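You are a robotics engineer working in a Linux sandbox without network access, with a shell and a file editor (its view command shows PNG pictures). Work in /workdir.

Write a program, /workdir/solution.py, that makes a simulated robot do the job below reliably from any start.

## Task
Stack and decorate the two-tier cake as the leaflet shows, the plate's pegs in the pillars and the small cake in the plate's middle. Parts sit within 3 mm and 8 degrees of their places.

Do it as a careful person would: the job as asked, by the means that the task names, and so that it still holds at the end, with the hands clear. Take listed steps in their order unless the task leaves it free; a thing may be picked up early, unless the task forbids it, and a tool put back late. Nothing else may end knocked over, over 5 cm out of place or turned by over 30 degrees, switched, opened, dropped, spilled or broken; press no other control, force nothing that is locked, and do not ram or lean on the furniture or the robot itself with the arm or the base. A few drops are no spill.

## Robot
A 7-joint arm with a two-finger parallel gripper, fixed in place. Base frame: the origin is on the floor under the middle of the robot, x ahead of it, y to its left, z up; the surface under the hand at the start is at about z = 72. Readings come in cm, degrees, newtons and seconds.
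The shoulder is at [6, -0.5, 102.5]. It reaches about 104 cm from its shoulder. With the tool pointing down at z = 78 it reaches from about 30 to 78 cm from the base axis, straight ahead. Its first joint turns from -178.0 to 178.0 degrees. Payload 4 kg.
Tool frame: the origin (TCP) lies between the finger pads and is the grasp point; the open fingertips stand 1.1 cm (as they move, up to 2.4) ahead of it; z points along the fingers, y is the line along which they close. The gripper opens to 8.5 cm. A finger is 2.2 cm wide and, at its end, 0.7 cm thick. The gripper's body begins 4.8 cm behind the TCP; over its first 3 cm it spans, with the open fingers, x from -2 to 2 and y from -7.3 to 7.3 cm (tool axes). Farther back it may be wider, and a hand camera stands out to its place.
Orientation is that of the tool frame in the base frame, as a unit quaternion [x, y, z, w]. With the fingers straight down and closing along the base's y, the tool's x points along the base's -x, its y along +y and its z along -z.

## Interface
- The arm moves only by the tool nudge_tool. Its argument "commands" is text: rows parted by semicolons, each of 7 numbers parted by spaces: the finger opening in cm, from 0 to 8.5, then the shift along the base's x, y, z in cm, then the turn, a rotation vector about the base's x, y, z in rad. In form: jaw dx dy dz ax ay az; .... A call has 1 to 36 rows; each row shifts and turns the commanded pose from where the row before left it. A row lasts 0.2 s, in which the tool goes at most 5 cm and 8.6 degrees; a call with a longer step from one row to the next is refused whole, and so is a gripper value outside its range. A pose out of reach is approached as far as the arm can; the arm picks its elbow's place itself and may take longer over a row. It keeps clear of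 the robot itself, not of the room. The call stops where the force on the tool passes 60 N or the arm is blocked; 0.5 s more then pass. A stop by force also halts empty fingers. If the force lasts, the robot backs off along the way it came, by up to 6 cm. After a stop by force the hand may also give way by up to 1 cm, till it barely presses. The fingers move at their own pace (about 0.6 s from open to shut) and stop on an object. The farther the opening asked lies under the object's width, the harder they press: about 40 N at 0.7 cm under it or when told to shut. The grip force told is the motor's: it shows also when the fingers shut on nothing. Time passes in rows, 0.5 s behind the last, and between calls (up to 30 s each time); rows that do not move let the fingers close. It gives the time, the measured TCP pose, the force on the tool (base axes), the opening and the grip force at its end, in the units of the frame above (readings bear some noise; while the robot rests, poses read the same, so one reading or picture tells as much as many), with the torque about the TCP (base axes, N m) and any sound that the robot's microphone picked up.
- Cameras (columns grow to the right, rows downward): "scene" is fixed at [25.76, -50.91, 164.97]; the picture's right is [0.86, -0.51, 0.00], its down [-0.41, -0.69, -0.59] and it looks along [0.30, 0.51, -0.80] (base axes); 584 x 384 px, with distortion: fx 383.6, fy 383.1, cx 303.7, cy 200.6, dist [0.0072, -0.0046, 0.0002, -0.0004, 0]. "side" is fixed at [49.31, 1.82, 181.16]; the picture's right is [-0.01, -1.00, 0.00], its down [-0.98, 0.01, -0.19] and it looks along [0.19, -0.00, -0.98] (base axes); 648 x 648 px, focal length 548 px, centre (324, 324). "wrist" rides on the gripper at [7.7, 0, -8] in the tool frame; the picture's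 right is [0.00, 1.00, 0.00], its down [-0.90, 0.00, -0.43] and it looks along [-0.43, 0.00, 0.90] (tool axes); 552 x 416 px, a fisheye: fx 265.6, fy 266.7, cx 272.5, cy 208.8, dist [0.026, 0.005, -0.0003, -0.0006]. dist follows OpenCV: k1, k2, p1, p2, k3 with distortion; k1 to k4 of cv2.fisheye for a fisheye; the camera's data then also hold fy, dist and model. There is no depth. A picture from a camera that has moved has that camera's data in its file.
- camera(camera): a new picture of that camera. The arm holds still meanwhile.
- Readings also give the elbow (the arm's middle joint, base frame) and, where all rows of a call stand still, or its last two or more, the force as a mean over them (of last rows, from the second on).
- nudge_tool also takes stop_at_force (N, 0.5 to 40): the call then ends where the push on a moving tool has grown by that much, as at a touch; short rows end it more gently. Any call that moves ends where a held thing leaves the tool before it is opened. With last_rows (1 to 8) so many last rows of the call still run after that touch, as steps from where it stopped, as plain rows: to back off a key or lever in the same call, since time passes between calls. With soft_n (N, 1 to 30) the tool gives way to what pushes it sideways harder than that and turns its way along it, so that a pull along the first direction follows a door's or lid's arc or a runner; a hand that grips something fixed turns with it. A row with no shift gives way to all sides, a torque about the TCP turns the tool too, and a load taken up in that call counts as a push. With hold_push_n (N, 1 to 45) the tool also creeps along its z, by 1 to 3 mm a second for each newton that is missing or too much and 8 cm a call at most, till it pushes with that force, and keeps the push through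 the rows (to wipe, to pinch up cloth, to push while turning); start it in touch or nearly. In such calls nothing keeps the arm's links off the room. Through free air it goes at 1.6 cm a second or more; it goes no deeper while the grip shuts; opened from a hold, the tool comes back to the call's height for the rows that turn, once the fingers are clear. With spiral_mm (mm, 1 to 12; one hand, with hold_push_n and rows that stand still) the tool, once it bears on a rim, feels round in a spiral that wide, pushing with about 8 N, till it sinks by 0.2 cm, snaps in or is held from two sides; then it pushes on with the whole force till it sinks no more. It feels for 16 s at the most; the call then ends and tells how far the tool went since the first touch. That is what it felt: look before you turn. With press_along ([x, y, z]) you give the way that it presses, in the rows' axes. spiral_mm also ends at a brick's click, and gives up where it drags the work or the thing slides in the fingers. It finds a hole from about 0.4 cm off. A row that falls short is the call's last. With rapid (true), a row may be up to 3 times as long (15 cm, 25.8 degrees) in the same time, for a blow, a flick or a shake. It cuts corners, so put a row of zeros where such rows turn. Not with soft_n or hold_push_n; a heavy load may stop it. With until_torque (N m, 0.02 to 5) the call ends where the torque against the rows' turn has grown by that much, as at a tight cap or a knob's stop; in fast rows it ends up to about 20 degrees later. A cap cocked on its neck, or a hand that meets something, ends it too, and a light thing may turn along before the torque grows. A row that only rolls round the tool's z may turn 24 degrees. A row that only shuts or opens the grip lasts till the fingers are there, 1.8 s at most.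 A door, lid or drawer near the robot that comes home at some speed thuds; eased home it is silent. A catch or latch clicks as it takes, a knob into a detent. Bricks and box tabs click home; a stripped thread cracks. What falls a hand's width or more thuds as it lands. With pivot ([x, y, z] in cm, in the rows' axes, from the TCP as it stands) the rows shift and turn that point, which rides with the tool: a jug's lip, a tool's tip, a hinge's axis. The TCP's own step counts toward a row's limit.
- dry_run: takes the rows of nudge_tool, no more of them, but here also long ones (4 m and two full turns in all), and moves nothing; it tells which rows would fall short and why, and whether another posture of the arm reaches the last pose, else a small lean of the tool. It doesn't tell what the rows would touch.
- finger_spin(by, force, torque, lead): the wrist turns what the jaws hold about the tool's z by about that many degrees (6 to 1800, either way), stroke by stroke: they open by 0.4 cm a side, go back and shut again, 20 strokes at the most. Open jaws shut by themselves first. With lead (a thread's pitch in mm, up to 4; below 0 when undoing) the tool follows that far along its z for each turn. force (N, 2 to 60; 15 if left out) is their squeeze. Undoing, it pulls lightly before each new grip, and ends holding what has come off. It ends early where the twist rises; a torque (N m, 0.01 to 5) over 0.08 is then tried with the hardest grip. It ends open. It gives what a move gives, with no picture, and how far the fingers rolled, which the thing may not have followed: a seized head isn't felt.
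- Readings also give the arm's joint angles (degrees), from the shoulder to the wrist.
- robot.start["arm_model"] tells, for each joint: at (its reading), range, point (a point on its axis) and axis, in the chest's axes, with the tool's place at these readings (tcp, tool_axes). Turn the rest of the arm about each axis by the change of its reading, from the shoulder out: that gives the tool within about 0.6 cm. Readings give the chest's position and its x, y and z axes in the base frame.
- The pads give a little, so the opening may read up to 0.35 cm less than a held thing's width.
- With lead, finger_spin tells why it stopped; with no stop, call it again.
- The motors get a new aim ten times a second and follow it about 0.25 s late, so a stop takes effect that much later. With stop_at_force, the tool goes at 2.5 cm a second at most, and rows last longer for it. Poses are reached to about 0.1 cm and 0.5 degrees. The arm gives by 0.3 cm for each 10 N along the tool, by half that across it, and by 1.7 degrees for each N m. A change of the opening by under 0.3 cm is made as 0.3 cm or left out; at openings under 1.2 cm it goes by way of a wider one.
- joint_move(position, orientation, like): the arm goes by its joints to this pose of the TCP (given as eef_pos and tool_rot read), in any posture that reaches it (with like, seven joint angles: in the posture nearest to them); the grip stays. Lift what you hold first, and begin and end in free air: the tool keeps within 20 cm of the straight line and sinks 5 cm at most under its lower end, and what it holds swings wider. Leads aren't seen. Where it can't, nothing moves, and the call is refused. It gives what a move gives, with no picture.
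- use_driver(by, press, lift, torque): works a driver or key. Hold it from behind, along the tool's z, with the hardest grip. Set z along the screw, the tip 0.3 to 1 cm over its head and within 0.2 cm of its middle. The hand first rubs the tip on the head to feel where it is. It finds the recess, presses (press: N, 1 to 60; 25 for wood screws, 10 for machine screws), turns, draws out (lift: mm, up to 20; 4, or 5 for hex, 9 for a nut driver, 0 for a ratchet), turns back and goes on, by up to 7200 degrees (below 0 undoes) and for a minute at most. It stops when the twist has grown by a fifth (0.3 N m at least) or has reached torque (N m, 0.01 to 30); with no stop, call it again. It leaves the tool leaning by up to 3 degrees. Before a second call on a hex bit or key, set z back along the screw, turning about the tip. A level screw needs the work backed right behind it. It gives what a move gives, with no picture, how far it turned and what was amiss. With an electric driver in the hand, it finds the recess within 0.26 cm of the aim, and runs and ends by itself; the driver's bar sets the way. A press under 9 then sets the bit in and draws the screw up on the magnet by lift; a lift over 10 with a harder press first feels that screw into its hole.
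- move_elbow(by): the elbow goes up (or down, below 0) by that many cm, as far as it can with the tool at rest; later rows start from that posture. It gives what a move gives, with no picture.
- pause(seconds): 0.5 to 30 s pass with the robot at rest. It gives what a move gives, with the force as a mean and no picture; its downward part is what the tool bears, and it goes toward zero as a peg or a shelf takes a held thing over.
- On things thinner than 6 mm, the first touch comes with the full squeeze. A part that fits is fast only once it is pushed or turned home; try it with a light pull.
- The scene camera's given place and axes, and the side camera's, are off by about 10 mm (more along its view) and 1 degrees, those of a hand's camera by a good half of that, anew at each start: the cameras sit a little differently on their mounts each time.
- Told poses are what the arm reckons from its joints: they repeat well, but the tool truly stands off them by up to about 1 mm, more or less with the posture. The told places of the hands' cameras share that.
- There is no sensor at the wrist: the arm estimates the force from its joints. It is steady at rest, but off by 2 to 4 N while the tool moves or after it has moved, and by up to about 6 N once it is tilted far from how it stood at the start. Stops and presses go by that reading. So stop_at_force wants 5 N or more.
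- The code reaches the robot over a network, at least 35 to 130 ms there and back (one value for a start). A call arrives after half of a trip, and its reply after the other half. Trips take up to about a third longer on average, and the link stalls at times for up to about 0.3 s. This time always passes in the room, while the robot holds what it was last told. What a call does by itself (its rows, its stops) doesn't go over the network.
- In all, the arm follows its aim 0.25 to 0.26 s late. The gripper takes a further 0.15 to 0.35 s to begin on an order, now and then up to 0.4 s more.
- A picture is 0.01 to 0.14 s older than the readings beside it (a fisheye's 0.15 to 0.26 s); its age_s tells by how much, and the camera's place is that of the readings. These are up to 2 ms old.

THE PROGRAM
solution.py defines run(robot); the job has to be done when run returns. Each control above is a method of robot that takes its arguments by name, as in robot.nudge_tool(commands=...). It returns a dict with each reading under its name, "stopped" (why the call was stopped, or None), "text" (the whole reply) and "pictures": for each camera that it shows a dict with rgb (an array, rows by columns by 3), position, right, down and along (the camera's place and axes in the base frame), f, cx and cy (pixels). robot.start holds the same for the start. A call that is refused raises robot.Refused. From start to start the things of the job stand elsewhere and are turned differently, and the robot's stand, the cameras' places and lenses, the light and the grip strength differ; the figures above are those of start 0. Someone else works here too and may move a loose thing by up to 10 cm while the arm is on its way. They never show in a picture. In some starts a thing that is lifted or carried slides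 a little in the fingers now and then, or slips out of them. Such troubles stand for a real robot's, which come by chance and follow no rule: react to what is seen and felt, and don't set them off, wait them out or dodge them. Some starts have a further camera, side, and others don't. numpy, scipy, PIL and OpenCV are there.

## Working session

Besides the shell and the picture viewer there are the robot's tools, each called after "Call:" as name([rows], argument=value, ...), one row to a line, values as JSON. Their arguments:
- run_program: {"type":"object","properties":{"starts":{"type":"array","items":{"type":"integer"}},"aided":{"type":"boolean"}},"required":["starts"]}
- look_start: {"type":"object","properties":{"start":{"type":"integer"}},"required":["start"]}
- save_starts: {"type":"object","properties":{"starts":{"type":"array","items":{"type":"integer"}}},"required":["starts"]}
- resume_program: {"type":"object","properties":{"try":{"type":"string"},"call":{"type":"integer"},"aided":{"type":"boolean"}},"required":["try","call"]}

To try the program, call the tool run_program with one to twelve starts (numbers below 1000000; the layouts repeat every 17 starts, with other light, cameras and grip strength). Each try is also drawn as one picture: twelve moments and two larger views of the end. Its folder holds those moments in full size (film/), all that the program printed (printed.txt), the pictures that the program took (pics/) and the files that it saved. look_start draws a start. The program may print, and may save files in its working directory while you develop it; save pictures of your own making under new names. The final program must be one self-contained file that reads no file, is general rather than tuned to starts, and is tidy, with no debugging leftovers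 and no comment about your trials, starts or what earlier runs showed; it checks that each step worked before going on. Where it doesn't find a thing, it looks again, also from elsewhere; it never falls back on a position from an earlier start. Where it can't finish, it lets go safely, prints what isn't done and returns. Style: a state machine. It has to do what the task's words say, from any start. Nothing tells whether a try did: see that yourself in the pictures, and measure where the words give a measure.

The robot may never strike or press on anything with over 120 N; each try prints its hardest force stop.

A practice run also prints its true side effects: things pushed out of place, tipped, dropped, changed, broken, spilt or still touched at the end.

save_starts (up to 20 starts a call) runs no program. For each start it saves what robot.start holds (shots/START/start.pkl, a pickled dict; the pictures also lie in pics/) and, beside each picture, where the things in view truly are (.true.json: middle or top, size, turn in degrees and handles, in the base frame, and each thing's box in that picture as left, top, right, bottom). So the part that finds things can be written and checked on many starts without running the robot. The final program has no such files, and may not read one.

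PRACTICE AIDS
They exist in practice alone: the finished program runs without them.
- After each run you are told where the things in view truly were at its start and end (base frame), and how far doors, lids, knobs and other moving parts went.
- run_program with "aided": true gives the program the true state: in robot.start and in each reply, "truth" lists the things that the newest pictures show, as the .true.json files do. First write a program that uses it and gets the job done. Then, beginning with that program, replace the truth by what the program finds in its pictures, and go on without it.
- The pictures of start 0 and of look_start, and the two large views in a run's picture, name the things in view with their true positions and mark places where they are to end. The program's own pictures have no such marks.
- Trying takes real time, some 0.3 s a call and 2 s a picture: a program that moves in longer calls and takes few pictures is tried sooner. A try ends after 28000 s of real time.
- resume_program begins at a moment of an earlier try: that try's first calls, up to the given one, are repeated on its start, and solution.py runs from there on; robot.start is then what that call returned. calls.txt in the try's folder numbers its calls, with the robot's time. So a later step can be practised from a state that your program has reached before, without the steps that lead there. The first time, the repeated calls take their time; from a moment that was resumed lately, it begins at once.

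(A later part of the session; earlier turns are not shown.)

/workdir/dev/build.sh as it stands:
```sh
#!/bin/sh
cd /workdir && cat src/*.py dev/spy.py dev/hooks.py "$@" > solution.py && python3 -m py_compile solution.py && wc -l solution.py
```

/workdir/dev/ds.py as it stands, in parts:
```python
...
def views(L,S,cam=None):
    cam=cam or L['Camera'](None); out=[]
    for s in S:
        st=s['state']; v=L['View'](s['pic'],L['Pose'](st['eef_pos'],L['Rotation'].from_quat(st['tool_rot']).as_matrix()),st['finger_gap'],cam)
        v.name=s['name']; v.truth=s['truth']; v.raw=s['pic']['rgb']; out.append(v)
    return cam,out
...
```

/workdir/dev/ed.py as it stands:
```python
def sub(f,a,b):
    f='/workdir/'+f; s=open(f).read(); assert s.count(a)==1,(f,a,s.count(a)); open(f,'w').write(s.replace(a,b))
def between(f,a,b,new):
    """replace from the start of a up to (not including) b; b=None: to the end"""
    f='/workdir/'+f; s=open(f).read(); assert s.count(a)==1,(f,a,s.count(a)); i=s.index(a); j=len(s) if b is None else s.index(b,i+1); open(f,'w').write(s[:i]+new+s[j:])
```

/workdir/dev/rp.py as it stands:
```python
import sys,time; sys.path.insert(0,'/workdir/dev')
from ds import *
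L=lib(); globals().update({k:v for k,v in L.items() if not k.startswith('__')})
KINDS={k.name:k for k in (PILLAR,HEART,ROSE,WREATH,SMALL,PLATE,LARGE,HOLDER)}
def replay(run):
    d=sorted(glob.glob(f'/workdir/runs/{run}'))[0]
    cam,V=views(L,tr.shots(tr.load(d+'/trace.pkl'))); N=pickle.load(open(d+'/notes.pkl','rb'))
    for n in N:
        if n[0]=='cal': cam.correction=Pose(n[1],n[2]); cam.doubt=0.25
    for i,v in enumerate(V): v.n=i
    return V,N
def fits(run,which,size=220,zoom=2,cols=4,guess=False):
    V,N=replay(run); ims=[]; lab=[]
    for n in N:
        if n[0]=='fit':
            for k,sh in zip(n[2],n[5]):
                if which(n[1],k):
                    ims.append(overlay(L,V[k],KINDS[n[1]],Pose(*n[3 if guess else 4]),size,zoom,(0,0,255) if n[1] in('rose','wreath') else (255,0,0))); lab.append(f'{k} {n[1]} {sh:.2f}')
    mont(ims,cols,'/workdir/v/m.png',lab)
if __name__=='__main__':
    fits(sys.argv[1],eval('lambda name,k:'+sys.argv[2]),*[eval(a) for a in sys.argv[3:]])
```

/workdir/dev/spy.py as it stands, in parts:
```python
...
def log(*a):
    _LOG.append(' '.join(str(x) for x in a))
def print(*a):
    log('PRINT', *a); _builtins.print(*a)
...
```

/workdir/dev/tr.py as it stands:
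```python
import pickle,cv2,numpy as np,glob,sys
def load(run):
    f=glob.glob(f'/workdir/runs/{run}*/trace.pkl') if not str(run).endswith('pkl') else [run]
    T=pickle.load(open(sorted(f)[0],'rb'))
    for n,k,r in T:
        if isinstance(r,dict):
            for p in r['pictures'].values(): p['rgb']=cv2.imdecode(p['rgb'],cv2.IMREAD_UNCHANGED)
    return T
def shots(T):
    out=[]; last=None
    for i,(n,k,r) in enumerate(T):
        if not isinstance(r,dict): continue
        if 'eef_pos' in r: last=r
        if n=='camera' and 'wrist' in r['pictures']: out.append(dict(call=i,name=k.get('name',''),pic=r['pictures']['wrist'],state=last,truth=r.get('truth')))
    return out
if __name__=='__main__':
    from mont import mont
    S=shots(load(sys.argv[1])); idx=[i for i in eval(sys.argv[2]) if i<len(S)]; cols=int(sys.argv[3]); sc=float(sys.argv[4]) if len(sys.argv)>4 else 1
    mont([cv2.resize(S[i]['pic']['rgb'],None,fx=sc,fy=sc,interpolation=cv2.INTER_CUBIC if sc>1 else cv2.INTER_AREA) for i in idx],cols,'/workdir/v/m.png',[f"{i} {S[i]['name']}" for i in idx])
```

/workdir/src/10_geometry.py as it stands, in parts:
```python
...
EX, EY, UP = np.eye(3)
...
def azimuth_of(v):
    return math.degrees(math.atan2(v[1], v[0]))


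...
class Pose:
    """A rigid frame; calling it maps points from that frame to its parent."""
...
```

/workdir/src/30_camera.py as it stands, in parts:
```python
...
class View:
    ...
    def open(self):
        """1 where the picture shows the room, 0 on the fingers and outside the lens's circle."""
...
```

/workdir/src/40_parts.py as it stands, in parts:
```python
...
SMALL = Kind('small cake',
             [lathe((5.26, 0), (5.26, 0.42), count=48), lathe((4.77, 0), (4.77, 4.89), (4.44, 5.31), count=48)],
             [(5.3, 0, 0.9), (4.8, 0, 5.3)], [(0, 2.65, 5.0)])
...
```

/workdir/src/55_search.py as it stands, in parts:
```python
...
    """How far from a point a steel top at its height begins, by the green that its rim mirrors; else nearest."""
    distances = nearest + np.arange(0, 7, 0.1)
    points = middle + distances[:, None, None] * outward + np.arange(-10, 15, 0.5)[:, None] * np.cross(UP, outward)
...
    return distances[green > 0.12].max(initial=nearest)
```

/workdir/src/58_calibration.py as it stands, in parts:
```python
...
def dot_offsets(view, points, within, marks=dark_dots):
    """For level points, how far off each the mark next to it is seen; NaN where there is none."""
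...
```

```bash
cd /workdir && python3 - <<'EOF'
import sys; sys.path.insert(0,'dev')
from ed import *
between('src/58_calibration.py','''    offset = dot_offsets(view, cake(''',None,'''    for marks in (pink_rings, dark_dots):       # glare may wash the rim out
        offset = dot_offsets(view, cake([(SMALL.height + 0.1) * UP]), within, marks)[0]
        if not np.isnan(offset[0]):
            return offset
    return None
''')
EOF
cat src/55_search.py; for f in runs/0[2-3]*/log.txt; do grep -H -B40 "SETBACK.*slipped out" $f | grep -E "pinch|left the tool|SETBACK.*slipped" | cut -c1-150 | sed 's/runs.//; s/.log.txt//; s/stopped in//' | tail -3; done | head -50
```

```text
class Search:
    """Finds parts on the table in a few views; what has been found is blanked out of them."""
    STEP = 0.15

    def __init__(self, views, board):
        self.views, self.board = views, board
        self.unexplained = [view.open.copy() for view in views]
        self.taken = []

    def blank(self, kind, pose):
        self.taken += kind.solids(pose)
        for view, mask in zip(self.views, self.unexplained):
            mask *= 1 - silhouette(view, kind, pose)

    def evidence(self, colour, points):
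        """From 1 where every view shows the colour at a point to -1 where none does; 0 where none sees it."""
        shown, weights = [], []
        for view, mask in zip(self.views, self.unexplained):
            pixels = view.project(points)
            shown.append(sample(view.shading(colour), pixels))
            if colour in (is_pale, is_gold):
                behind = points + (points - view.pose.p) * (points[..., 2:] - BOARD_TOP) / (view.pose.p[2] - points[..., 2:])
                shown[-1] = np.minimum(shown[-1], 1 - 0.4 * ramp(overhang(self.board, behind), 0, 1))
            weights.append((sample(mask, pixels) > 0.99) * norm(points - view.pose.p) ** -4)
        shown, weights = np.array(shown), np.array(weights)
        mean = (shown * weights).sum(0) / (weights.sum(0) + 1e-15)
        least = np.where(weights > 0.15 * weights.max(0), shown, 1).min(0)
        return np.where(weights.any(0), mean + least - 1, 0).astype(np.float32)

    def _stencil(self, kind, pose, height):
        """Weights that favour the part's colour inside its plan at a height and another colour around it."""
        pieces = [piece for piece in map(pose, kind.pieces) if piece[:, 2].max() > height - 0.5]
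        half = int((np.abs(np.vstack(pieces)[:, :2]).max() + 1.2) / self.STEP)
        plan = np.zeros((2 * half + 1,) * 2, np.uint8)
        for piece in pieces:
            corners = 16 * (piece[:, 1::-1] / self.STEP + half)
            cv2.fillConvexPoly(plan, cv2.convexHull(corners.astype(np.int32)), 1, shift=4)
        away = cv2.distanceTransform(1 - plan, cv2.DIST_L2, 3) * self.STEP
        around = (away > 0.15) & (away < 0.9)
        return (plan / plan.sum() - 0.6 * around / around.sum()).astype(np.float32)

    def _on_table(self, kind, tilt, middle, widest):
        """Likely poses of such a part resting so on the board or the table, from the best match down."""
        points = grid(self.board.moved(widest * UP), *(BOARD_HALF + 10), self.STEP)
        evidence = self.evidence(kind.colour, points)
        if kind.size < 9:
            wide = cv2.morphologyEx(evidence, cv2.MORPH_OPEN, np.ones((int(5 / self.STEP),) * 2, np.uint8))
            evidence -= np.maximum(wide, 0)
        allowed = overhang(self.board, points) < 6
        found = []
        for yaw in np.arange(0, 360, 10) if tilt else np.linspace(0, kind.period, 4 if kind.period else 1, False):
            stencil = self._stencil(kind, kind.resting(middle * UP, yaw, tilt), widest)
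            score = np.where(allowed, cv2.filter2D(evidence, -1, stencil, borderType=cv2.BORDER_CONSTANT), -2)
            for _ in range(2):
                best = np.unravel_index(score.argmax(), score.shape)
                place = points[best] + (middle - widest) * UP
                found.append((score[best], kind.resting(place, azimuth_of(self.board.x) + yaw, tilt)))
                cv2.circle(score, (int(best[1]), int(best[0])), int(3 / self.STEP), -2, -1)
        found.sort(key=lambda guess: -guess[0])
        poses = []
        for score, pose in found:
            if score > max(0.35, found[0][0] - 0.45) and len(poses) < 12 and not any(
                    norm(pose.p - other.p) < 2.5 and norm(pose.turn_to(other)) < 0.2 for other in poses):
                poses.append(pose)
        return poses + [other for pose in poses for other in self._off_board(kind, pose)]

    def _off_board(self, kind, pose):
        """How a part at the board's edge may stand instead: on the table, or tipped over the edge."""
        middle = kind.middle(pose)
        if overhang(self.board, middle) < -1.2:
            return []
        outward = max((sign * axis for axis in (self.board.x, self.board.y) for sign in (1, -1)),
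                      key=lambda way: overhang(self.board, middle + way))
        eye = min((view.pose.p for view in self.views), key=lambda eye: norm(eye - middle))
        sight = (middle - eye) / abs(middle[2] - eye[2])
        return [pose.moved(sight * (BOARD_TOP - TABLE_TOP)), pose.turned(spin(np.cross(UP, outward), 10), middle)]

    def _in_holders(self, kind):
        """Poses of such a part in those holders over which its colour shows."""
        poses = []
        for holder in kind.holders:
            pose = self.board * Pose(HOLDER_PLACES[holder] + 0.2 * UP)
            probes = pose(circle(0.85, 7.9, 12) if kind is PILLAR else circle(0.1, 6.0, 4))
            shown = [view.sample(view.shading(kind.colour), probes).mean() for view in nearest_views(self.views, probes[0], 3)]
            if shown and np.mean(shown) > 0.5:
                poses += [pose * upright((0, 0, 0), yaw) for yaw in range(0, int(kind.period) or 1, 20)]
        return poses

    def find(self, kind):
        """The pose of the most convincing part of this kind that is left, or None."""
        best, best_merit = None, 0.62
        for guess in self._in_holders(kind) + [pose for rest in kind.rests for pose in self._on_table(kind, *rest)]:
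            views = nearest_views(self.views, kind.middle(guess), 3)
            if views:
                pose, shares = settle(kind, guess, views)
                rise = abs(kind.middle(pose)[2] - kind.middle(guess)[2])
                merit = (shares.max() + shares.mean()) / 2 - 0.1 * max(rise - 0.3, 0)
                if merit > best_merit and all(solid(kind.middle(pose)) > 0.3 for solid in self.taken):
                    best, best_merit = pose, merit
        if best:
            self.blank(kind, best)
        return best


def nearest_views(views, point, count):
    """The nearest of the views that show a point from above."""
    views = [view for view in views if view.shows(point) and angle_between(view.pose.p - point, UP) < 58]
    return sorted(views, key=lambda view: norm(view.pose.p - point))[:count]


def settle(kind, guess, views):
    """Fit a part that rests on something."""
    lying = guess.z[2] < 0.8
    roll = 0.001 if not kind.period else 5 if lying and kind is HEART else 20
    return fit(kind, guess, views, np.array([0.5, 0.5, 0.5, 3, 12 if lying else 3, roll]), guess.R)


def laid_flat(kind, pose, views):
    """The pose refitted as the part rests on the flat board, where the views agree to that."""
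    middle, tilt = kind.middle(pose), angle_between(pose.z, UP)
    for rest, height, _ in kind.rests:
        if abs(tilt - rest) < 6 and abs(middle[2] - BOARD_TOP - height) < 0.45:
            R = spin(np.cross(UP, pose.z), rest - tilt) @ pose.R
            if kind is HEART and rest:
                R = axes(R[:, 2], np.cross(UP, pose.z) * (np.cross(UP, pose.z) @ pose.x))
            flat = Pose(level(middle) + (BOARD_TOP + height) * UP - R[:, 2] * kind.height / 2, R)
            flat, shares = fit(kind, flat, views, np.array([0.3, 0.3, 0.001, 0.001, 0.001, 5]), reaches=(4, 2.5))
            if shares.mean() > fit(kind, pose, views, np.full(6, 0.001), reaches=(2.5,))[1].mean() - 0.2:
                return flat
    return pose


def overhang(board, points):
    """How far points lie outside the board's edge; below 0 on the board."""
    return (np.abs(board.inverse()(points)[..., :2]) - BOARD_HALF).max(-1)


def find_board(view):
    """The board's rough pose in an overview, or None."""
    best, merit = None, 0.15
    for yaw in range(-12, 13, 2):
        points = grid(upright((57, -5, BOARD_TOP), yaw), 40, 60, 0.5)
        evidence = (view.shows(points) * (view.sample(view.shading(is_green), points) - 0.3)).astype(np.float32)
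        score = cv2.blur(evidence, tuple(int(4 * half + 1) for half in BOARD_HALF[::-1]), borderType=cv2.BORDER_CONSTANT)
        if score.max() > merit:
            best, merit = upright(points[np.unravel_index(score.argmax(), score.shape)], yaw), score.max()
    return best


def fit_board(board, views):
    """Refine the board's pose on its edges."""
    points, outward = [], []
    for axis, sign in itertools.product((0, 1), (-1, 1)):
        for along in np.arange(2 - BOARD_HALF[1 - axis], BOARD_HALF[1 - axis] - 1, 1.0):
            outward.append(sign * np.eye(3)[axis])
            points.append(outward[-1] * BOARD_HALF[axis] + along * np.eye(3)[1 - axis])
    points, outward = np.array(points), np.array(outward)
    slopes = np.column_stack([outward[:, :2], np.cross(points, outward)[:, 2]])
    for reach in (2.5, 1.0, 0.5):
        offsets = np.arange(-reach, reach + 0.01, 0.05)
        rows, misses = [], []
        for view in views:
            lines = board(points[:, None] + offsets[:, None] * outward[:, None])
            green = view.sample(view.shading(is_green), lines)
            inside = ((board(points) - view.pose.p) * (outward @ board.R.T)).sum(1) > 0
            good = inside & view.shows(lines).all(1) & (green[:, :3].min(1) > 0.8) & (green[:, -3:].max(1) < 0.2)
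            rows.append(slopes[good])
            misses.append(green[good].sum(1) * 0.05 - reach)
        rows, misses = np.vstack(rows), np.concatenate(misses)
        if len(rows) > 20:
            x, y, turn = least_squares(lambda c: np.append(rows @ c - misses, 0.1 * c), np.zeros(3),
                                       loss='cauchy', f_scale=0.15 * reach).x
            board = board * upright((x, y, 0), math.degrees(turn))
    return board


def steel_edge(view, middle, outward, nearest):
    """How far from a point a steel top at its height begins, by the green that its rim mirrors; else nearest."""
    distances = nearest + np.arange(0, 7, 0.1)
    points = middle + distances[:, None, None] * outward + np.arange(-10, 15, 0.5)[:, None] * np.cross(UP, outward)
    green = (view.sample(view.shading(is_green), points) * view.shows(points)).mean(1)
    return distances[green > 0.12].max(initial=nearest)
034_start1-@   pinch True 2.24 36.1 [ 51.56 -23.96  75.55] [-0.2  1.2  1.7] True
034_start1-  #309 nudge t=484.3 p=[51.52, -24.01, 78.58] gap=1.12/0.1 F=[0.0, -0.9, -0.1]  row 4: the held thing left the tool;
034_start1:@ SETBACK the pillar has slipped out
034_start6-@   pinch True 4.16 21.4 [47.58  6.95 75.31] [ 0.1 -2.1 -0.4] True
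034_start6-  #882 nudge t=1378.3 p=[47.53, 6.96, 81.46] gap=3.04/0.0 F=[-0.6, 0.2, 1.9]  row 2: the held thing left the tool; t
034_start6:@ SETBACK the heart has slipped out
039_start15-  #493 nudge t=770.9 p=[38.75, 32.45, 84.51] gap=0.0/27.0 F=[5.1, 1.2, -1.4]  row 6: the held thing left the tool; 
039_start15:@ SETBACK the plate has slipped out
```

```bash
cd /workdir && sh dev/build.sh
```

```text
2369 solution.py
```

Call:
run_program(starts=[9,12,34,39,41,47], aided=true)

```text
start 9: the program ran to its end; ended at 1240 s after 826 calls; force stops 0; side effects: none; picture: runs/040_start9/film.png
truly, at the start (base frame, cm): large iced cake middle [57.5, -2.5, 76.8], turned -90.0 degrees; cake pillar middle [68.5, 29.0, 77.2], turned -90.0 degrees; cake pillar middle [62.6, 31.7, 74.0], turned -156.0 degrees; cake pillar middle [64.3, 18.2, 74.1], turned 150.0 degrees; cake pillar middle [69.5, 15.4, 74.1], turned -59.0 degrees; sugar rose middle [69.0, -27.9, 75.3], turned -109.0 degrees; separator plate middle [50.7, 21.1, 73.7], turned 166.0 degrees; small iced cake middle [43.1, -29.1, 75.6], turned -174.0 degrees; sugar wreath middle [68.2, -35.6, 73.6], turned -180.0 degrees; heart topper middle [63.8, -22.7, 73.7], turned 171.0 degrees; green prep board middle [59.0, -2.5, 73.6], turned -90.0 degrees
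truly, at the end (base frame, cm): large iced cake middle [57.7, -2.3, 76.8], turned -90.0 degrees; cake pillar middle [61.0, 1.1, 82.7], turned -165.0 degrees; cake pillar middle [61.1, -5.7, 82.7], turned 125.0 degrees; cake pillar middle [54.3, -5.8, 82.7], turned 114.0 degrees; cake pillar middle [54.2, 1.0, 82.7], turned 61.0 degrees; sugar rose middle [57.6, -2.4, 81.0], turned -42.0 degrees; separator plate middle [57.6, -2.4, 86.4], turned 90.0 degrees; small iced cake middle [57.6, -2.5, 89.8], turned -176.0 degrees; sugar wreath middle [57.6, -2.5, 93.1], turned -179.0 degrees; heart topper middle [57.6, -2.5, 94.2], turned -1.0 degrees; two-tier cake leaflet middle [93.3, 4.9, 100.6], turned -85.0 degrees; green prep board middle [59.2, -2.3, 73.6], turned -90.0 degrees
truly, parts that move: pasta roller crank turns from 0 (shut) to 360 (open) degrees: -0 at the start, -0 to -0 on the way, -0 at the end; pasta roller front roll turns from 0 (shut) to 360 (open) degrees: 0 at the start, 0 to 0 on the way, 0 at the end; pasta roller back roll turns from 0 (shut) to 360 (open) degrees: -0 at the start, -0 to -0 on the way, -0 at the end; cooking apple basket slides from 0 (shut) to 250 (open) mm: 0 at the start, 0 to 0 on the way, 0 at the end
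The cake is stacked and decorated.

start 12: the program ran to its end; ended at 1365 s after 992 calls; force stops 0; side effects: none; picture: runs/040_start12/film.png
truly, at the start (base frame, cm): large iced cake middle [61.5, -6.4, 76.8], turned -93.0 degrees; cake pillar middle [66.9, 9.5, 74.1], turned 156.0 degrees; cake pillar middle [71.5, 17.5, 74.1], turned -37.0 degrees; cake pillar middle [73.7, 12.4, 77.2], turned -93.0 degrees; cake pillar middle [71.0, 7.4, 74.1], turned 8.0 degrees; sugar rose middle [49.0, -28.6, 75.3], turned -24.0 degrees; separator plate middle [53.1, 15.0, 73.7], turned -117.0 degrees; small iced cake middle [59.9, -38.1, 75.6], turned -99.0 degrees; sugar wreath middle [70.5, -32.0, 73.6], turned -93.0 degrees; heart topper middle [65.0, -23.3, 73.7], turned 121.0 degrees; sugared doughnut middle [62.8, -61.9, 88.8]
truly, at the end (base frame, cm): large iced cake middle [61.7, -6.2, 76.8], turned -93.0 degrees; cake pillar middle [58.0, -9.4, 82.7], turned 20.0 degrees; cake pillar middle [65.2, -3.0, 82.7], turned 64.0 degrees; cake pillar middle [64.8, -9.8, 82.7], turned -48.0 degrees; cake pillar middle [58.4, -2.6, 82.7], turned 64.0 degrees; sugar rose middle [61.7, -6.2, 81.0], turned 15.0 degrees; separator plate middle [61.6, -6.2, 86.4], turned 177.0 degrees; small iced cake middle [61.5, -6.1, 89.8], turned -99.0 degrees; sugar wreath middle [61.6, -6.1, 93.1], turned -81.0 degrees; heart topper middle [61.5, -6.1, 94.2], turned -3.0 degrees; green prep board middle [63.2, -6.2, 73.6], turned -93.0 degrees
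truly, parts that move: pasta roller crank turns from 0 (shut) to 360 (open) degrees: -0 at the start, -0 to -0 on the way, -0 at the end; cooking apple basket slides from 0 (shut) to 250 (open) mm: 0 at the start, 0 to 0 on the way, 0 at the end
Setback: the fingers met something beside the pillar.
Setback: the fingers met something beside the pillar.
Setback: the plate and its pegs are not seen between the fingers.
The cake is stacked and decorated.

start 34: the program ran to its end; ended at 1568 s after 1051 calls; force stops 0; side effects: none; picture: runs/040_start34/film.png
truly, at the start (base frame, cm): large iced cake middle [72.5, -3.7, 76.8], turned -4.0 degrees; cake pillar middle [70.9, 10.8, 74.1], turned 157.0 degrees; cake pillar middle [68.9, 21.9, 74.1], turned -133.0 degrees; cake pillar middle [57.8, -6.9, 74.1], turned -88.0 degrees; cake pillar middle [52.1, -4.7, 74.1], turned 131.0 degrees; sugar rose middle [59.0, -26.9, 75.3], turned 50.0 degrees; separator plate middle [50.0, 21.4, 73.7], turned -135.0 degrees; small iced cake middle [58.4, -39.6, 75.6], turned -118.0 degrees; sugar wreath middle [73.0, -36.6, 73.6], turned 149.0 degrees; heart topper middle [52.2, -19.8, 73.7], turned 122.0 degrees; green prep board middle [64.4, -3.0, 73.6], turned -90.0 degrees
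truly, at the end (base frame, cm): large iced cake middle [72.6, -3.7, 76.8], turned -4.0 degrees; cake pillar middle [75.7, -7.3, 82.7], turned 161.0 degrees; cake pillar middle [76.2, -0.6, 82.7], turned 49.0 degrees; cake pillar middle [69.5, 0.0, 82.7], turned 49.0 degrees; cake pillar middle [69.0, -6.8, 82.7], turned 80.0 degrees; sugar rose middle [72.6, -3.6, 81.0], turned 115.0 degrees; separator plate middle [72.6, -3.7, 86.4], turned 176.0 degrees; small iced cake middle [58.4, -39.6, 75.6], turned -119.0 degrees; sugar wreath middle [73.0, -36.6, 73.6], turned 149.0 degrees; heart topper middle [52.2, -19.8, 73.7], turned 122.0 degrees; two-tier cake leaflet middle [95.7, 3.1, 100.5], turned -93.0 degrees; green prep board middle [64.4, -3.0, 73.6], turned -90.0 degrees; pasta roller crank middle [95.3, -29.5, 92.8], turned to -0.0 degrees (shut 0.0, open 360.0)
truly, parts that move: pasta roller crank turns from 0 (shut) to 360 (open) degrees: -0 at the start, -0 to -0 on the way, -0 at the end; cooking apple basket slides from 0 (shut) to 250 (open) mm: 0 at the start, 0 to 0 on the way, 0 at the end; pasta roller front roll turns from 0 (shut) to 360 (open) degrees: 0 at the start, 0 to 0 on the way, 0 at the end; pasta roller back roll turns from 0 (shut) to 360 (open) degrees: -0 at the start, -0 to -0 on the way, -0 at the end
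Setback: the pillar does not go in.
Setback: the hand met something beside the small cake.
Setback: the hand met something beside the small cake.
Setback: the small cake cannot be pushed to a holder.
Setback: the small cake cannot be pushed to a holder.
Setback: the hand met something beside the small cake.
Setback: the small cake cannot be pushed to a holder.
Setback: the hand met something beside the small cake.
Setback: the hand met something beside the small cake.
Setback: the small cake cannot be pushed to a holder.
Setback: the small cake cannot be pushed to a holder.
Setback: the hand met something beside the small cake.
Setback: the small cake cannot be pushed to a holder.
Setback: the hand met something beside the small cake.
Setback: the hand met something beside the small cake.
Setback: the small cake cannot be pushed to a holder.
Not done: small cake, wreath, heart.

start 39: the program ran to its end; ended at 1322 s after 974 calls; force stops 0; side effects: none; picture: runs/040_start39/film.png
truly, at the start (base frame, cm): large iced cake middle [59.2, -6.0, 76.8], turned 175.0 degrees; cake pillar middle [76.7, -9.0, 74.1], turned -99.0 degrees; cake pillar middle [74.1, 25.0, 74.1], turned 15.0 degrees; cake pillar middle [78.1, -2.4, 74.1], turned -122.0 degrees; cake pillar middle [62.9, -17.4, 74.1], turned 128.0 degrees; sugar rose middle [68.9, -37.2, 75.3], turned 10.0 degrees; separator plate middle [57.4, 16.3, 73.7], turned -136.0 degrees; small iced cake middle [55.4, -32.7, 75.6], turned -154.0 degrees; sugar wreath middle [76.3, -36.3, 73.6], turned -56.0 degrees; heart topper middle [75.1, -23.0, 73.7], turned -115.0 degrees; green prep board middle [67.7, -6.6, 73.6], turned -93.0 degrees
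truly, at the end (base frame, cm): large iced cake middle [59.8, -5.7, 76.8], turned 175.0 degrees; cake pillar middle [56.1, -8.8, 82.7], turned 16.0 degrees; cake pillar middle [63.4, -2.6, 82.7], turned 63.0 degrees; cake pillar middle [62.9, -9.4, 82.7], turned 108.0 degrees; cake pillar middle [56.7, -2.0, 82.7], turned -146.0 degrees; sugar rose middle [59.8, -5.7, 81.0], turned 118.0 degrees; separator plate middle [59.8, -5.6, 86.4], turned 175.0 degrees; small iced cake middle [59.8, -5.6, 89.8], turned -154.0 degrees; sugar wreath middle [59.8, -5.5, 93.1], turned -47.0 degrees; heart topper middle [59.7, -5.6, 94.2], turned 175.0 degrees
truly, parts that move: pasta roller crank turns from 0 (shut) to 360 (open) degrees: -0 at the start, -0 to -0 on the way, -0 at the end; cooking apple basket slides from 0 (shut) to 250 (open) mm: 0 at the start, 0 to 0 on the way, 0 at the end; pasta roller front roll turns from 0 (shut) to 360 (open) degrees: 0 at the start, 0 to 0 on the way, 0 at the end; pasta roller back roll turns from 0 (shut) to 360 (open) degrees: -0 at the start, -0 to -0 on the way, -0 at the end
Setback: the small cake has slipped out.
Setback: the small cake has slipped out.
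The cake is stacked and decorated.

start 41: the program ran to its end; ended at 1128 s after 780 calls; force stops 0; side effects: none; picture: runs/040_start41/film.png
truly, at the start (base frame, cm): large iced cake middle [59.8, 1.4, 76.8], turned -91.0 degrees; cake pillar middle [67.8, 22.7, 74.1], turned 5.0 degrees; cake pillar middle [63.5, 26.3, 74.1], turned -2.0 degrees; cake pillar middle [62.7, 33.8, 74.1], turned -55.0 degrees; cake pillar middle [69.3, 30.8, 74.1], turned 55.0 degrees; sugar rose middle [55.7, -34.4, 75.3], turned 80.0 degrees; separator plate middle [49.4, 26.7, 73.7], turned -75.0 degrees; small iced cake middle [52.9, -16.7, 75.6], turned 3.0 degrees; sugar wreath middle [70.0, -29.4, 73.6], turned 87.0 degrees; heart topper middle [66.6, -14.4, 73.7], turned 37.0 degrees; green prep board middle [61.3, 1.3, 73.6], turned -91.0 degrees
truly, at the end (base frame, cm): large iced cake middle [60.2, 1.4, 76.8], turned -90.0 degrees; cake pillar middle [56.8, 4.8, 82.7], turned 66.0 degrees; cake pillar middle [63.5, 4.8, 82.7], turned 79.0 degrees; cake pillar middle [63.5, -2.0, 82.7], turned 113.0 degrees; cake pillar middle [56.7, -2.0, 82.7], turned 157.0 degrees; sugar rose middle [60.1, 1.4, 81.0], turned 73.0 degrees; separator plate middle [60.2, 1.4, 86.4], turned -90.0 degrees; small iced cake middle [60.3, 1.4, 89.8], turned 4.0 degrees; sugar wreath middle [60.3, 1.4, 93.1], turned 102.0 degrees; heart topper middle [60.3, 1.5, 94.2], turned 178.0 degrees; green prep board middle [61.6, 1.4, 73.6], turned -90.0 degrees
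truly, parts that move: pasta roller crank turns from 0 (shut) to 360 (open) degrees: -0 at the start, -0 to -0 on the way, -0 at the end; cooking apple basket slides from 0 (shut) to 250 (open) mm: 0 at the start, 0 to 0 on the way, 0 at the end; pasta roller front roll turns from 0 (shut) to 360 (open) degrees: 0 at the start, 0 to 0 on the way, 0 at the end
The cake is stacked and decorated.

start 47: the program ran to its end; ended at 1382 s after 1042 calls; force stops 0; side effects: none; picture: runs/040_start47/film.png
truly, at the start (base frame, cm): large iced cake middle [54.2, -9.8, 76.8], turned 150.0 degrees; cake pillar middle [36.7, 6.7, 74.1], turned 92.0 degrees; cake pillar middle [59.4, 15.4, 77.2], turned -89.0 degrees; cake pillar middle [54.7, 15.8, 74.1], turned 3.0 degrees; cake pillar middle [36.3, 2.5, 74.1], turned -72.0 degrees; sugar rose middle [43.4, -29.2, 75.3], turned -36.0 degrees; separator plate middle [39.0, 19.9, 73.7], turned -20.0 degrees; small iced cake middle [35.0, -42.1, 75.6], turned -135.0 degrees; sugar wreath middle [59.8, -34.3, 73.6], turned -173.0 degrees; heart topper middle [52.9, -39.1, 73.7], turned -18.0 degrees; green prep board middle [48.7, -10.3, 73.6], turned -89.0 degrees; two-tier cake leaflet middle [82.5, -1.7, 100.6], turned -89.0 degrees
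truly, at the end (base frame, cm): large iced cake middle [54.4, -9.8, 76.8], turned 150.0 degrees; cake pillar middle [53.2, -5.2, 82.7], turned 54.0 degrees; cake pillar middle [55.6, -14.5, 82.7], turned 100.0 degrees; cake pillar middle [49.8, -11.0, 82.7], turned 87.0 degrees; sugar rose middle [54.4, -9.8, 81.0], turned -13.0 degrees; separator plate middle [56.5, -11.1, 86.4], turned -24.0 degrees; small iced cake middle [35.0, -42.1, 75.6], turned -135.0 degrees; sugar wreath middle [59.8, -34.3, 73.6], turned -173.0 degrees; heart topper middle [53.0, -39.1, 73.7], turned -18.0 degrees; green prep board middle [48.7, -10.3, 73.6], turned -89.0 degrees; two-tier cake leaflet middle [82.5, -1.7, 100.6], turned -89.0 degrees; pasta roller crank middle [80.3, -34.5, 92.8], turned to -0.0 degrees (shut 0.0, open 360.0)
truly, parts that move: pasta roller crank turns from 0 (shut) to 360 (open) degrees: -0 at the start, -0 to -0 on the way, -0 at the end; pasta roller front roll turns from 0 (shut) to 360 (open) degrees: 0 at the start, 0 to 0 on the way, 0 at the end; pasta roller back roll turns from 0 (shut) to 360 (open) degrees: -0 at the start, -0 to -0 on the way, -0 at the end
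Setback: the plate has slid in the fingers.
Setback: the pegs do not go into the pillars.
Setback: the arm stopped on its way (the held thing left the tool; the commanded pose is now the measured one).
Setback: no separator plate is seen.
Setback: no separator plate is seen.
Setback: no separator plate is seen.
Setback: no separator plate is seen.
Setback: no separator plate is seen.
Setback: no separator plate is seen.
Setback: no separator plate is seen.
Setback: no separator plate is seen.
Setback: no separator plate is seen.
Setback: no separator plate is seen.
Setback: no separator plate is seen.
Setback: no separator plate is seen.
Not done: separator plate, small cake, wreath, heart.
```

```bash
cd /workdir && grep -n "SETBACK the hand met" -B8 runs/040_start34/log.txt | cut -c1-190 | grep -v "PRINT\|camera\|fit" | head -40; grep -n "== take separator" runs/040_start47/log.txt; awk '/== take separator/{f=1} /no separator plate/{exit} f' runs/040_start47/log.txt | grep -v "found\|joint\|camera" | cut -c1-230 | grep -E "^@|stopped" | tail -50
```

```text
644-  #541 nudge t=811.4 p=[58.73, -39.02, 86.89] gap=8.52/0.0 F=[-0.9, -1.8, -1.0] 
645-  #542 joint t=814.1 p=[58.37, -43.19, 83.48] gap=8.52/0.1 F=[0.1, -1.0, -0.4] 
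646-  #543 nudge t=814.9 p=[58.53, -43.07, 83.48] gap=8.52/0.0 F=[0.2, -1.1, -0.4] 
649-@     NOT flat at [ 58.42 -39.57  75.63] tilt 12 err [0.02 0.03 0.03] true tilt 11 yaw -119.0
650-  #546 nudge t=817.1 p=[58.52, -43.87, 80.0] gap=8.52/0.1 F=[-0.7, -2.6, 0.0] 
651-  #547 nudge t=819.2 p=[58.53, -44.31, 77.82] gap=8.52/0.1 F=[-0.4, -1.2, -1.2] stopped in row 8: the force on the tool changed by as much as was asked; the commanded pose now lies on th
652:@ SETBACK the hand met something beside the small cake
--
695-  #587 joint t=887.3 p=[51.95, -38.35, 87.47] gap=8.52/0.0 F=[-0.8, -1.4, 0.1] 
696-  #588 joint t=888.9 p=[58.45, -43.1, 83.37] gap=8.52/0.1 F=[0.0, -0.5, 0.5] 
697-  #589 nudge t=889.7 p=[58.44, -43.13, 83.52] gap=8.52/0.0 F=[-0.3, -0.3, 0.1] 
700-@     NOT flat at [ 58.4  -39.57  75.62] tilt 11 err [0.   0.03 0.02] true tilt 11 yaw -119.0
701-  #592 nudge t=891.9 p=[58.39, -43.91, 80.09] gap=8.52/0.0 F=[-0.7, -0.5, 0.5] 
702-  #593 nudge t=894.1 p=[58.38, -44.44, 77.85] gap=8.52/0.1 F=[-0.8, -0.4, 0.1] stopped in row 8: the force on the tool changed by as much as was asked; the commanded pose now lies on the
703:@ SETBACK the hand met something beside the small cake
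--
802-  #683 joint t=1022.9 p=[51.97, -38.36, 87.4] gap=8.52/0.0 F=[-0.8, -1.9, -0.3] 
803-  #684 joint t=1024.6 p=[58.41, -43.16, 83.39] gap=8.52/0.1 F=[-0.7, -1.0, -0.7] 
804-  #685 nudge t=1025.5 p=[58.39, -43.04, 83.42] gap=8.52/0.1 F=[-0.7, -1.0, -0.7] 
807-@     NOT flat at [ 58.41 -39.56  75.62] tilt 11 err [0.01 0.04 0.02] true tilt 11 yaw -119.0
808-  #688 nudge t=1027.8 p=[58.37, -43.82, 80.05] gap=8.52/0.1 F=[-0.1, -2.6, 0.3] 
809-  #689 nudge t=1029.8 p=[58.45, -44.28, 77.86] gap=8.52/0.0 F=[-0.3, -0.6, 1.2] stopped in row 8: the force on the tool changed by as much as was asked; the commanded pose now lies on th
810:@ SETBACK the hand met something beside the small cake
--
881-  #754 joint t=1128.2 p=[52.0, -38.39, 87.43] gap=8.52/0.1 F=[-0.5, -0.9, -0.5] 
882-  #755 joint t=1130.0 p=[58.46, -43.12, 83.42] gap=8.52/0.0 F=[-0.7, -0.7, 0.0] 
883-  #756 nudge t=1131.0 p=[58.31, -43.17, 83.43] gap=8.52/0.0 F=[-0.6, -1.1, -0.5] 
886-@     NOT flat at [ 58.39 -39.58  75.64] tilt 12 err [-0.01  0.02  0.04] true tilt 11 yaw -119.0
887-  #759 nudge t=1133.5 p=[58.35, -43.93, 80.02] gap=8.52/0.2 F=[-1.0, 0.0, 0.6] 
888-  #760 nudge t=1135.6 p=[58.41, -44.44, 77.87] gap=8.52/0.1 F=[-1.4, -0.8, 0.0] stopped in row 8: the force on the tool changed by as much as was asked; the commanded pose now lies on th
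889:@ SETBACK the hand met something beside the small cake
--
932-  #800 joint t=1203.5 p=[52.05, -38.36, 87.42] gap=8.52/0.0 F=[-1.0, 0.2, -0.5] 
933-  #801 joint t=1205.2 p=[58.45, -43.17, 83.37] gap=8.52/0.1 F=[0.0, -1.6, -0.3] 
934-  #802 nudge t=1205.9 p=[58.51, -43.04, 83.52] gap=8.52/0.0 F=[-0.5, -1.9, -0.4] 
937-@     NOT flat at [ 58.41 -39.56  75.62] tilt 11 err [0.01 0.04 0.02] true tilt 11 yaw -119.0
938-  #805 nudge t=1208.3 p=[58.39, -43.83, 80.05] gap=8.52/0.0 F=[0.1, -0.9, -0.1] 
939-  #806 nudge t=1210.5 p=[58.52, -44.34, 77.85] gap=8.52/0.0 F=[-0.8, -1.3, 0.3] stopped in row 8: the force on the tool changed by as much as was asked; the commanded pose now lies on th
940:@ SETBACK the hand met something beside the small cake
--
424:@ == take separator plate [38.99 19.85 73.77] call 348 pic 53
@ == take separator plate [38.99 19.85 73.77] call 348 pic 53
@   fit separator plate pics [53, 54] shares [0.9 1. ] moved [ 0.02 -0.06 -0.06] turn 1.4 at [39.01 19.8  73.72] tilt 0 err [ 0.01 -0.1   0.02] true tilt 0 yaw -20.0
@   fit separator plate pics [53, 54, 55] shares [0.89 0.99 0.88] moved [ 0.   -0.01 -0.  ] turn 0.3 at [39.03 19.79 73.75] tilt 0 err [ 0.03 -0.11  0.05] true tilt 0 yaw -20.0
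@   creep left 0.04 (-1,-3,5) (2,4,0) (-1,4,1) [0.5 0.5 1.4] None
@   hold separator plate [ 0.   -0.5   8.49] z [0. 1. 0.] x [0.77 0.   0.64] at [39.09 19.8  70.73] tilt 32 err [ 0.09 -0.1  -2.97] true tilt 0 yaw -20.0 my yaw 4.8
@ == measure separator plate [39.03 19.8  73.75] call 373 pic 56
@   glide 334 1.3 [41.37 27.14 91.43] z [ 0.42 -0.49 -0.77] x [0.76 0.65 0.  ] q [ 63.  36.   2.  97.  39.  69. -43.]
@   disc 56 at [44.44 23.18 84.54] tilt 54 err [ 0.54 -1.12  0.84] true tilt 64 yaw 3.0 [-0.22 -0.1   0.01]
@   fit separator plate pics [56] shares [0.52] moved [-0.02 -0.06  0.02] turn 0.8 at [44.42 23.12 84.57] tilt 54 err [ 0.52 -1.18  0.87] true tilt 64 yaw 3.0
@   hold separator plate [-0.29 -0.56  8.49] z [0.12 0.99 0.06] x [ 0.9  -0.08 -0.44] at [44.42 23.12 84.57] tilt 54 err [ 0.52 -1.18  0.87] true tilt 64 yaw 3.0 my yaw 61.2
@ == put separator plate [39.03 19.8  73.75] call 389 pic 57
@   glide 1 1.19 [50.01 -2.76 89.53] z [ 0.56 -0.82  0.06] x [0.82 0.57 0.11] q [ 58.  70.  23. 120.  76.  70. -99.]
@   disc 57 None None
@ SETBACK the plate has slid in the fingers
@ == recover separator plate [39.03 19.8  73.75] call 405 pic 58
@ == measure separator plate [39.03 19.8  73.75] call 407 pic 58
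@   glide 328 1.69 [43.55 15.06 91.3 ] z [ 0.37 -0.53 -0.76] x [0.85 0.52 0.05] q [ 54.  29.   6. 111.  43.  59. -47.]
@   disc 58 at [46.46 10.62 84.66] tilt 52 err [ 0.56 -1.38  1.06] true tilt 64 yaw -4.0 [0.11 0.34 0.02]
@   fit separator plate pics [58] shares [0.56] moved [-0.11  0.12 -0.15] turn 2.0 at [46.36 10.74 84.51] tilt 53 err [ 0.46 -1.26  0.91] true tilt 64 yaw -4.0
@   hold separator plate [-0.22 -0.44  8.53] z [0.11 0.99 0.05] x [ 0.87 -0.07 -0.49] at [46.36 10.74 84.51] tilt 53 err [ 0.46 -1.26  0.91] true tilt 64 yaw -4.0 my yaw 55.1
@ == put separator plate [39.03 19.8  73.75] call 423 pic 59
@   glide 1 1.42 [50.41 -2.38 89.52] z [ 0.52 -0.85  0.05] x [0.85 0.52 0.11] q [ 58.  69.  23. 116.  73.  71. -94.]
@   disc 59 at [54.62 -9.81 89.45] tilt 1 err [-0.38 -0.21  1.15] true tilt 10 yaw -27.0 [-0.08 -0.03 -0.  ]
@   creep left 0.15 (-4,-9,1) (3,9,0) (2,-3,14) (1,0,-15) [1.7 0.9 3.6] None
@   disc 60 None None
@ SETBACK the pegs do not go into the pillars
@ == recover separator plate [39.03 19.8  73.75] call 446 pic 61
@ == survey separator plate [39.03 19.8  73.75] call 448 pic 61
@ SETBACK the arm stopped on its way (the held thing left the tool; the commanded pose is now the measured one)
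PRINT Setback: the arm stopped on its way (the held thing left the tool; the commanded pose is now the measured one).
@ == recover separator plate [39.03 19.8  73.75] call 449 pic 61
@ == survey separator plate [39.03 19.8  73.75] call 449 pic 61
@   fit large cake pics [64, 63, 61, 65] shares [0.48 0.93 0.43 0.44] moved [ 0.08 -0.07  0.17] turn 0.1 at [54.43 -9.9  77.03] tilt 0 err [ 0.03 -0.1   0.23] true tilt 0 yaw 150.0
@   fit large cake pics [70, 69, 67, 71] shares [0.38 1.   0.35 0.35] moved [ 0.08 -0.07  0.18] turn 0.1 at [54.43 -9.91 77.04] tilt 0 err [ 0.03 -0.11  0.24] true tilt 0 yaw 150.0
@ == choose at 498
```

View /workdir/runs/040_start34/film.png

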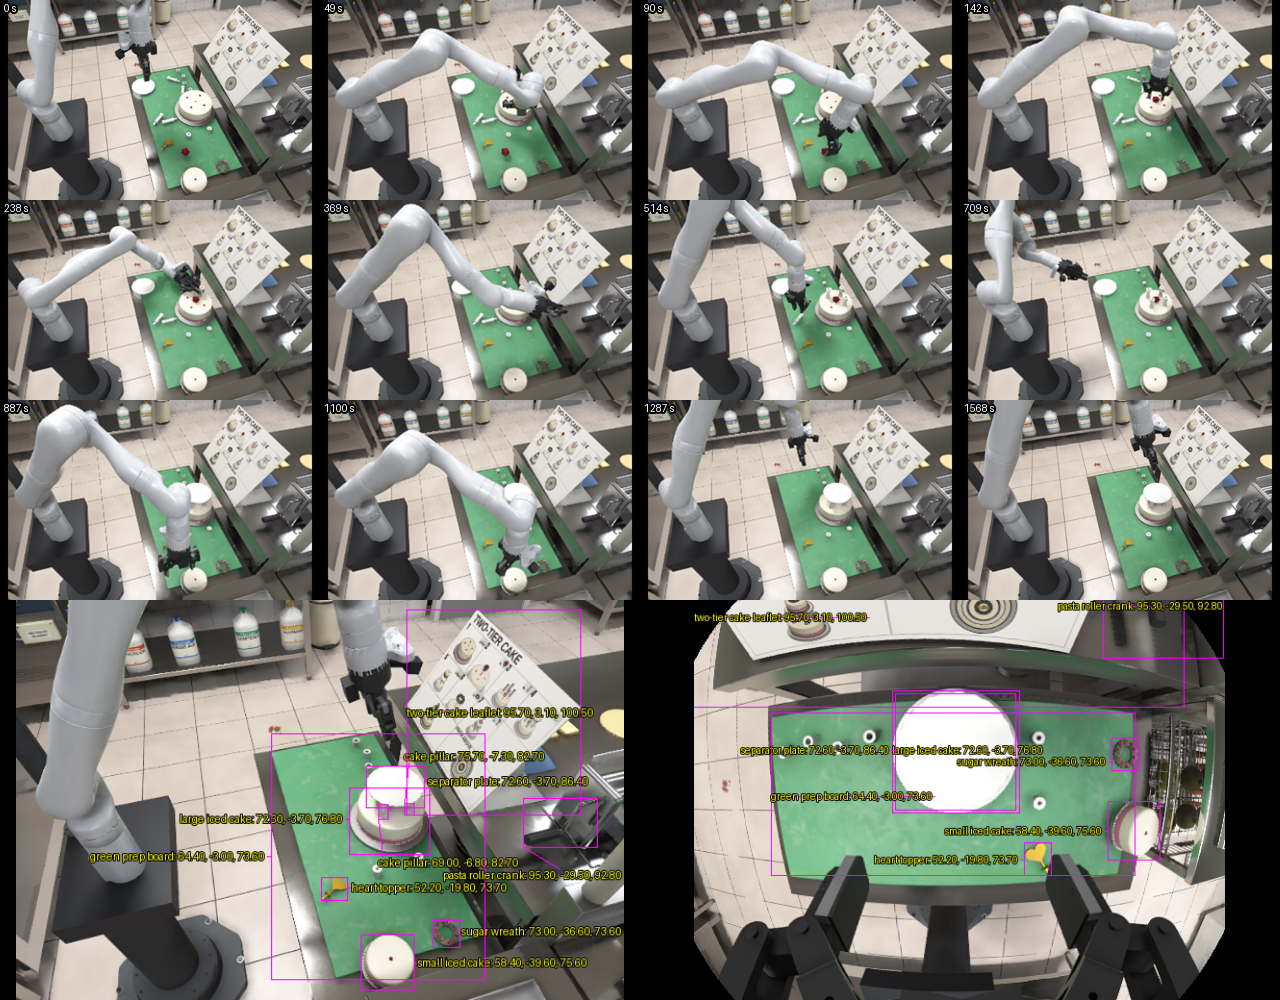

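```bash
cd /workdir && cat > /tmp/e.py <<'EOF'
import sys; sys.path.insert(0,'/workdir/dev')
from rp import *
import re
for d in sorted(glob.glob('/workdir/runs/03[4-9]_*')+glob.glob('/workdir/runs/04*')):
    run=d.split('/')[-1]
    try: txt=open(d+'/log.txt').read().split('\n'); T=pickle.load(open(d+'/trace.pkl','rb')); N=pickle.load(open(d+'/notes.pkl','rb'))
    except Exception: continue
    st=[n for n in N if n[0]=='state']
    if not st: continue
    board=Pose(*st[0][2]); edge=None; seen=0
    for i,l in enumerate(txt):
        m=re.match(r'  #(\d+) nudge',l)
        if m and 'stop_at_force' in T[int(m[1])][1] and T[int(m[1])][1]['stop_at_force']==8:
            r=T[int(m[1])][2]; tool=Pose(r['eef_pos'],Rotation.from_quat(r['tool_rot']).as_matrix())
            if tool.p[1]-board.p[1]>-36 : continue
            seen+=1
            if seen>2: continue
            if edge is None:
                S=tr.shots(tr.load(d+'/trace.pkl'))[:1]; cam,V=views(L,S); edge=steel_edge(V[0], board.p + 14.3 * UP, -EY, 39.8)
            print(run,m[1],'TOUCH' if r['stopped'] else 'free ','rel',(tool.p-board.p).round(2),'z',tool.z.round(2),'x',tool.x.round(2),'edge',round(edge,1),'yaw',round(azimuth_of(board.x),1),'tq',r['torque'])
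EOF
python3 /tmp/e.py; python3 dev/tr.py 040_start34 "[0,80,81,82]" 2 1.4; grep -n "camera 8[0-2]" runs/040_start34/log.txt
```

```text
036_start0 531 TOUCH rel [ -5.78 -41.68   4.89] z [ 0.01 -0.21 -0.98] x [-0.    0.98 -0.21] edge 43.4 yaw 0.0 tq [0.14, 0.06, -0.21]
036_start0 575 TOUCH rel [ -5.75 -41.71   4.89] z [ 0.   -0.21 -0.98] x [-0.01  0.98 -0.21] edge 43.4 yaw 0.0 tq [0.12, 0.24, -0.18]
039_start0 530 free  rel [ -5.8  -41.61   3.52] z [ 0.01 -0.41 -0.91] x [-0.01  0.91 -0.41] edge 43.4 yaw -0.0 tq [0.36, 0.14, -0.35]
039_start12 700 TOUCH rel [ -3.63 -36.77   5.61] z [ 0. -0. -1.] x [ 0.09  1.   -0.  ] edge 40.0 yaw -3.7 tq [-0.12, -0.13, 0.05]
039_start12 742 TOUCH rel [ -3.59 -36.8    5.56] z [-0.   -0.01 -1.  ] x [ 0.1   1.   -0.01] edge 40.0 yaw -3.7 tq [0.13, -0.01, 0.06]
040_start12 710 free  rel [ -3.7  -36.74   3.57] z [-0.02 -0.22 -0.98] x [ 0.09  0.97 -0.22] edge 40.0 yaw -3.7 tq [0.01, 0.0, 0.0]
040_start34 547 TOUCH rel [ -5.8  -41.47   4.82] z [ 0.   -0.22 -0.98] x [-0.01  0.98 -0.22] edge 43.8 yaw -0.3 tq [0.2, 0.09, 0.06]
040_start34 593 TOUCH rel [ -5.95 -41.6    4.85] z [ 0.   -0.22 -0.98] x [-0.01  0.98 -0.22] edge 43.8 yaw -0.3 tq [0.1, -0.04, -0.09]
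670:  #566 camera 80
673:  #570 camera 81
676:  #574 camera 82
```

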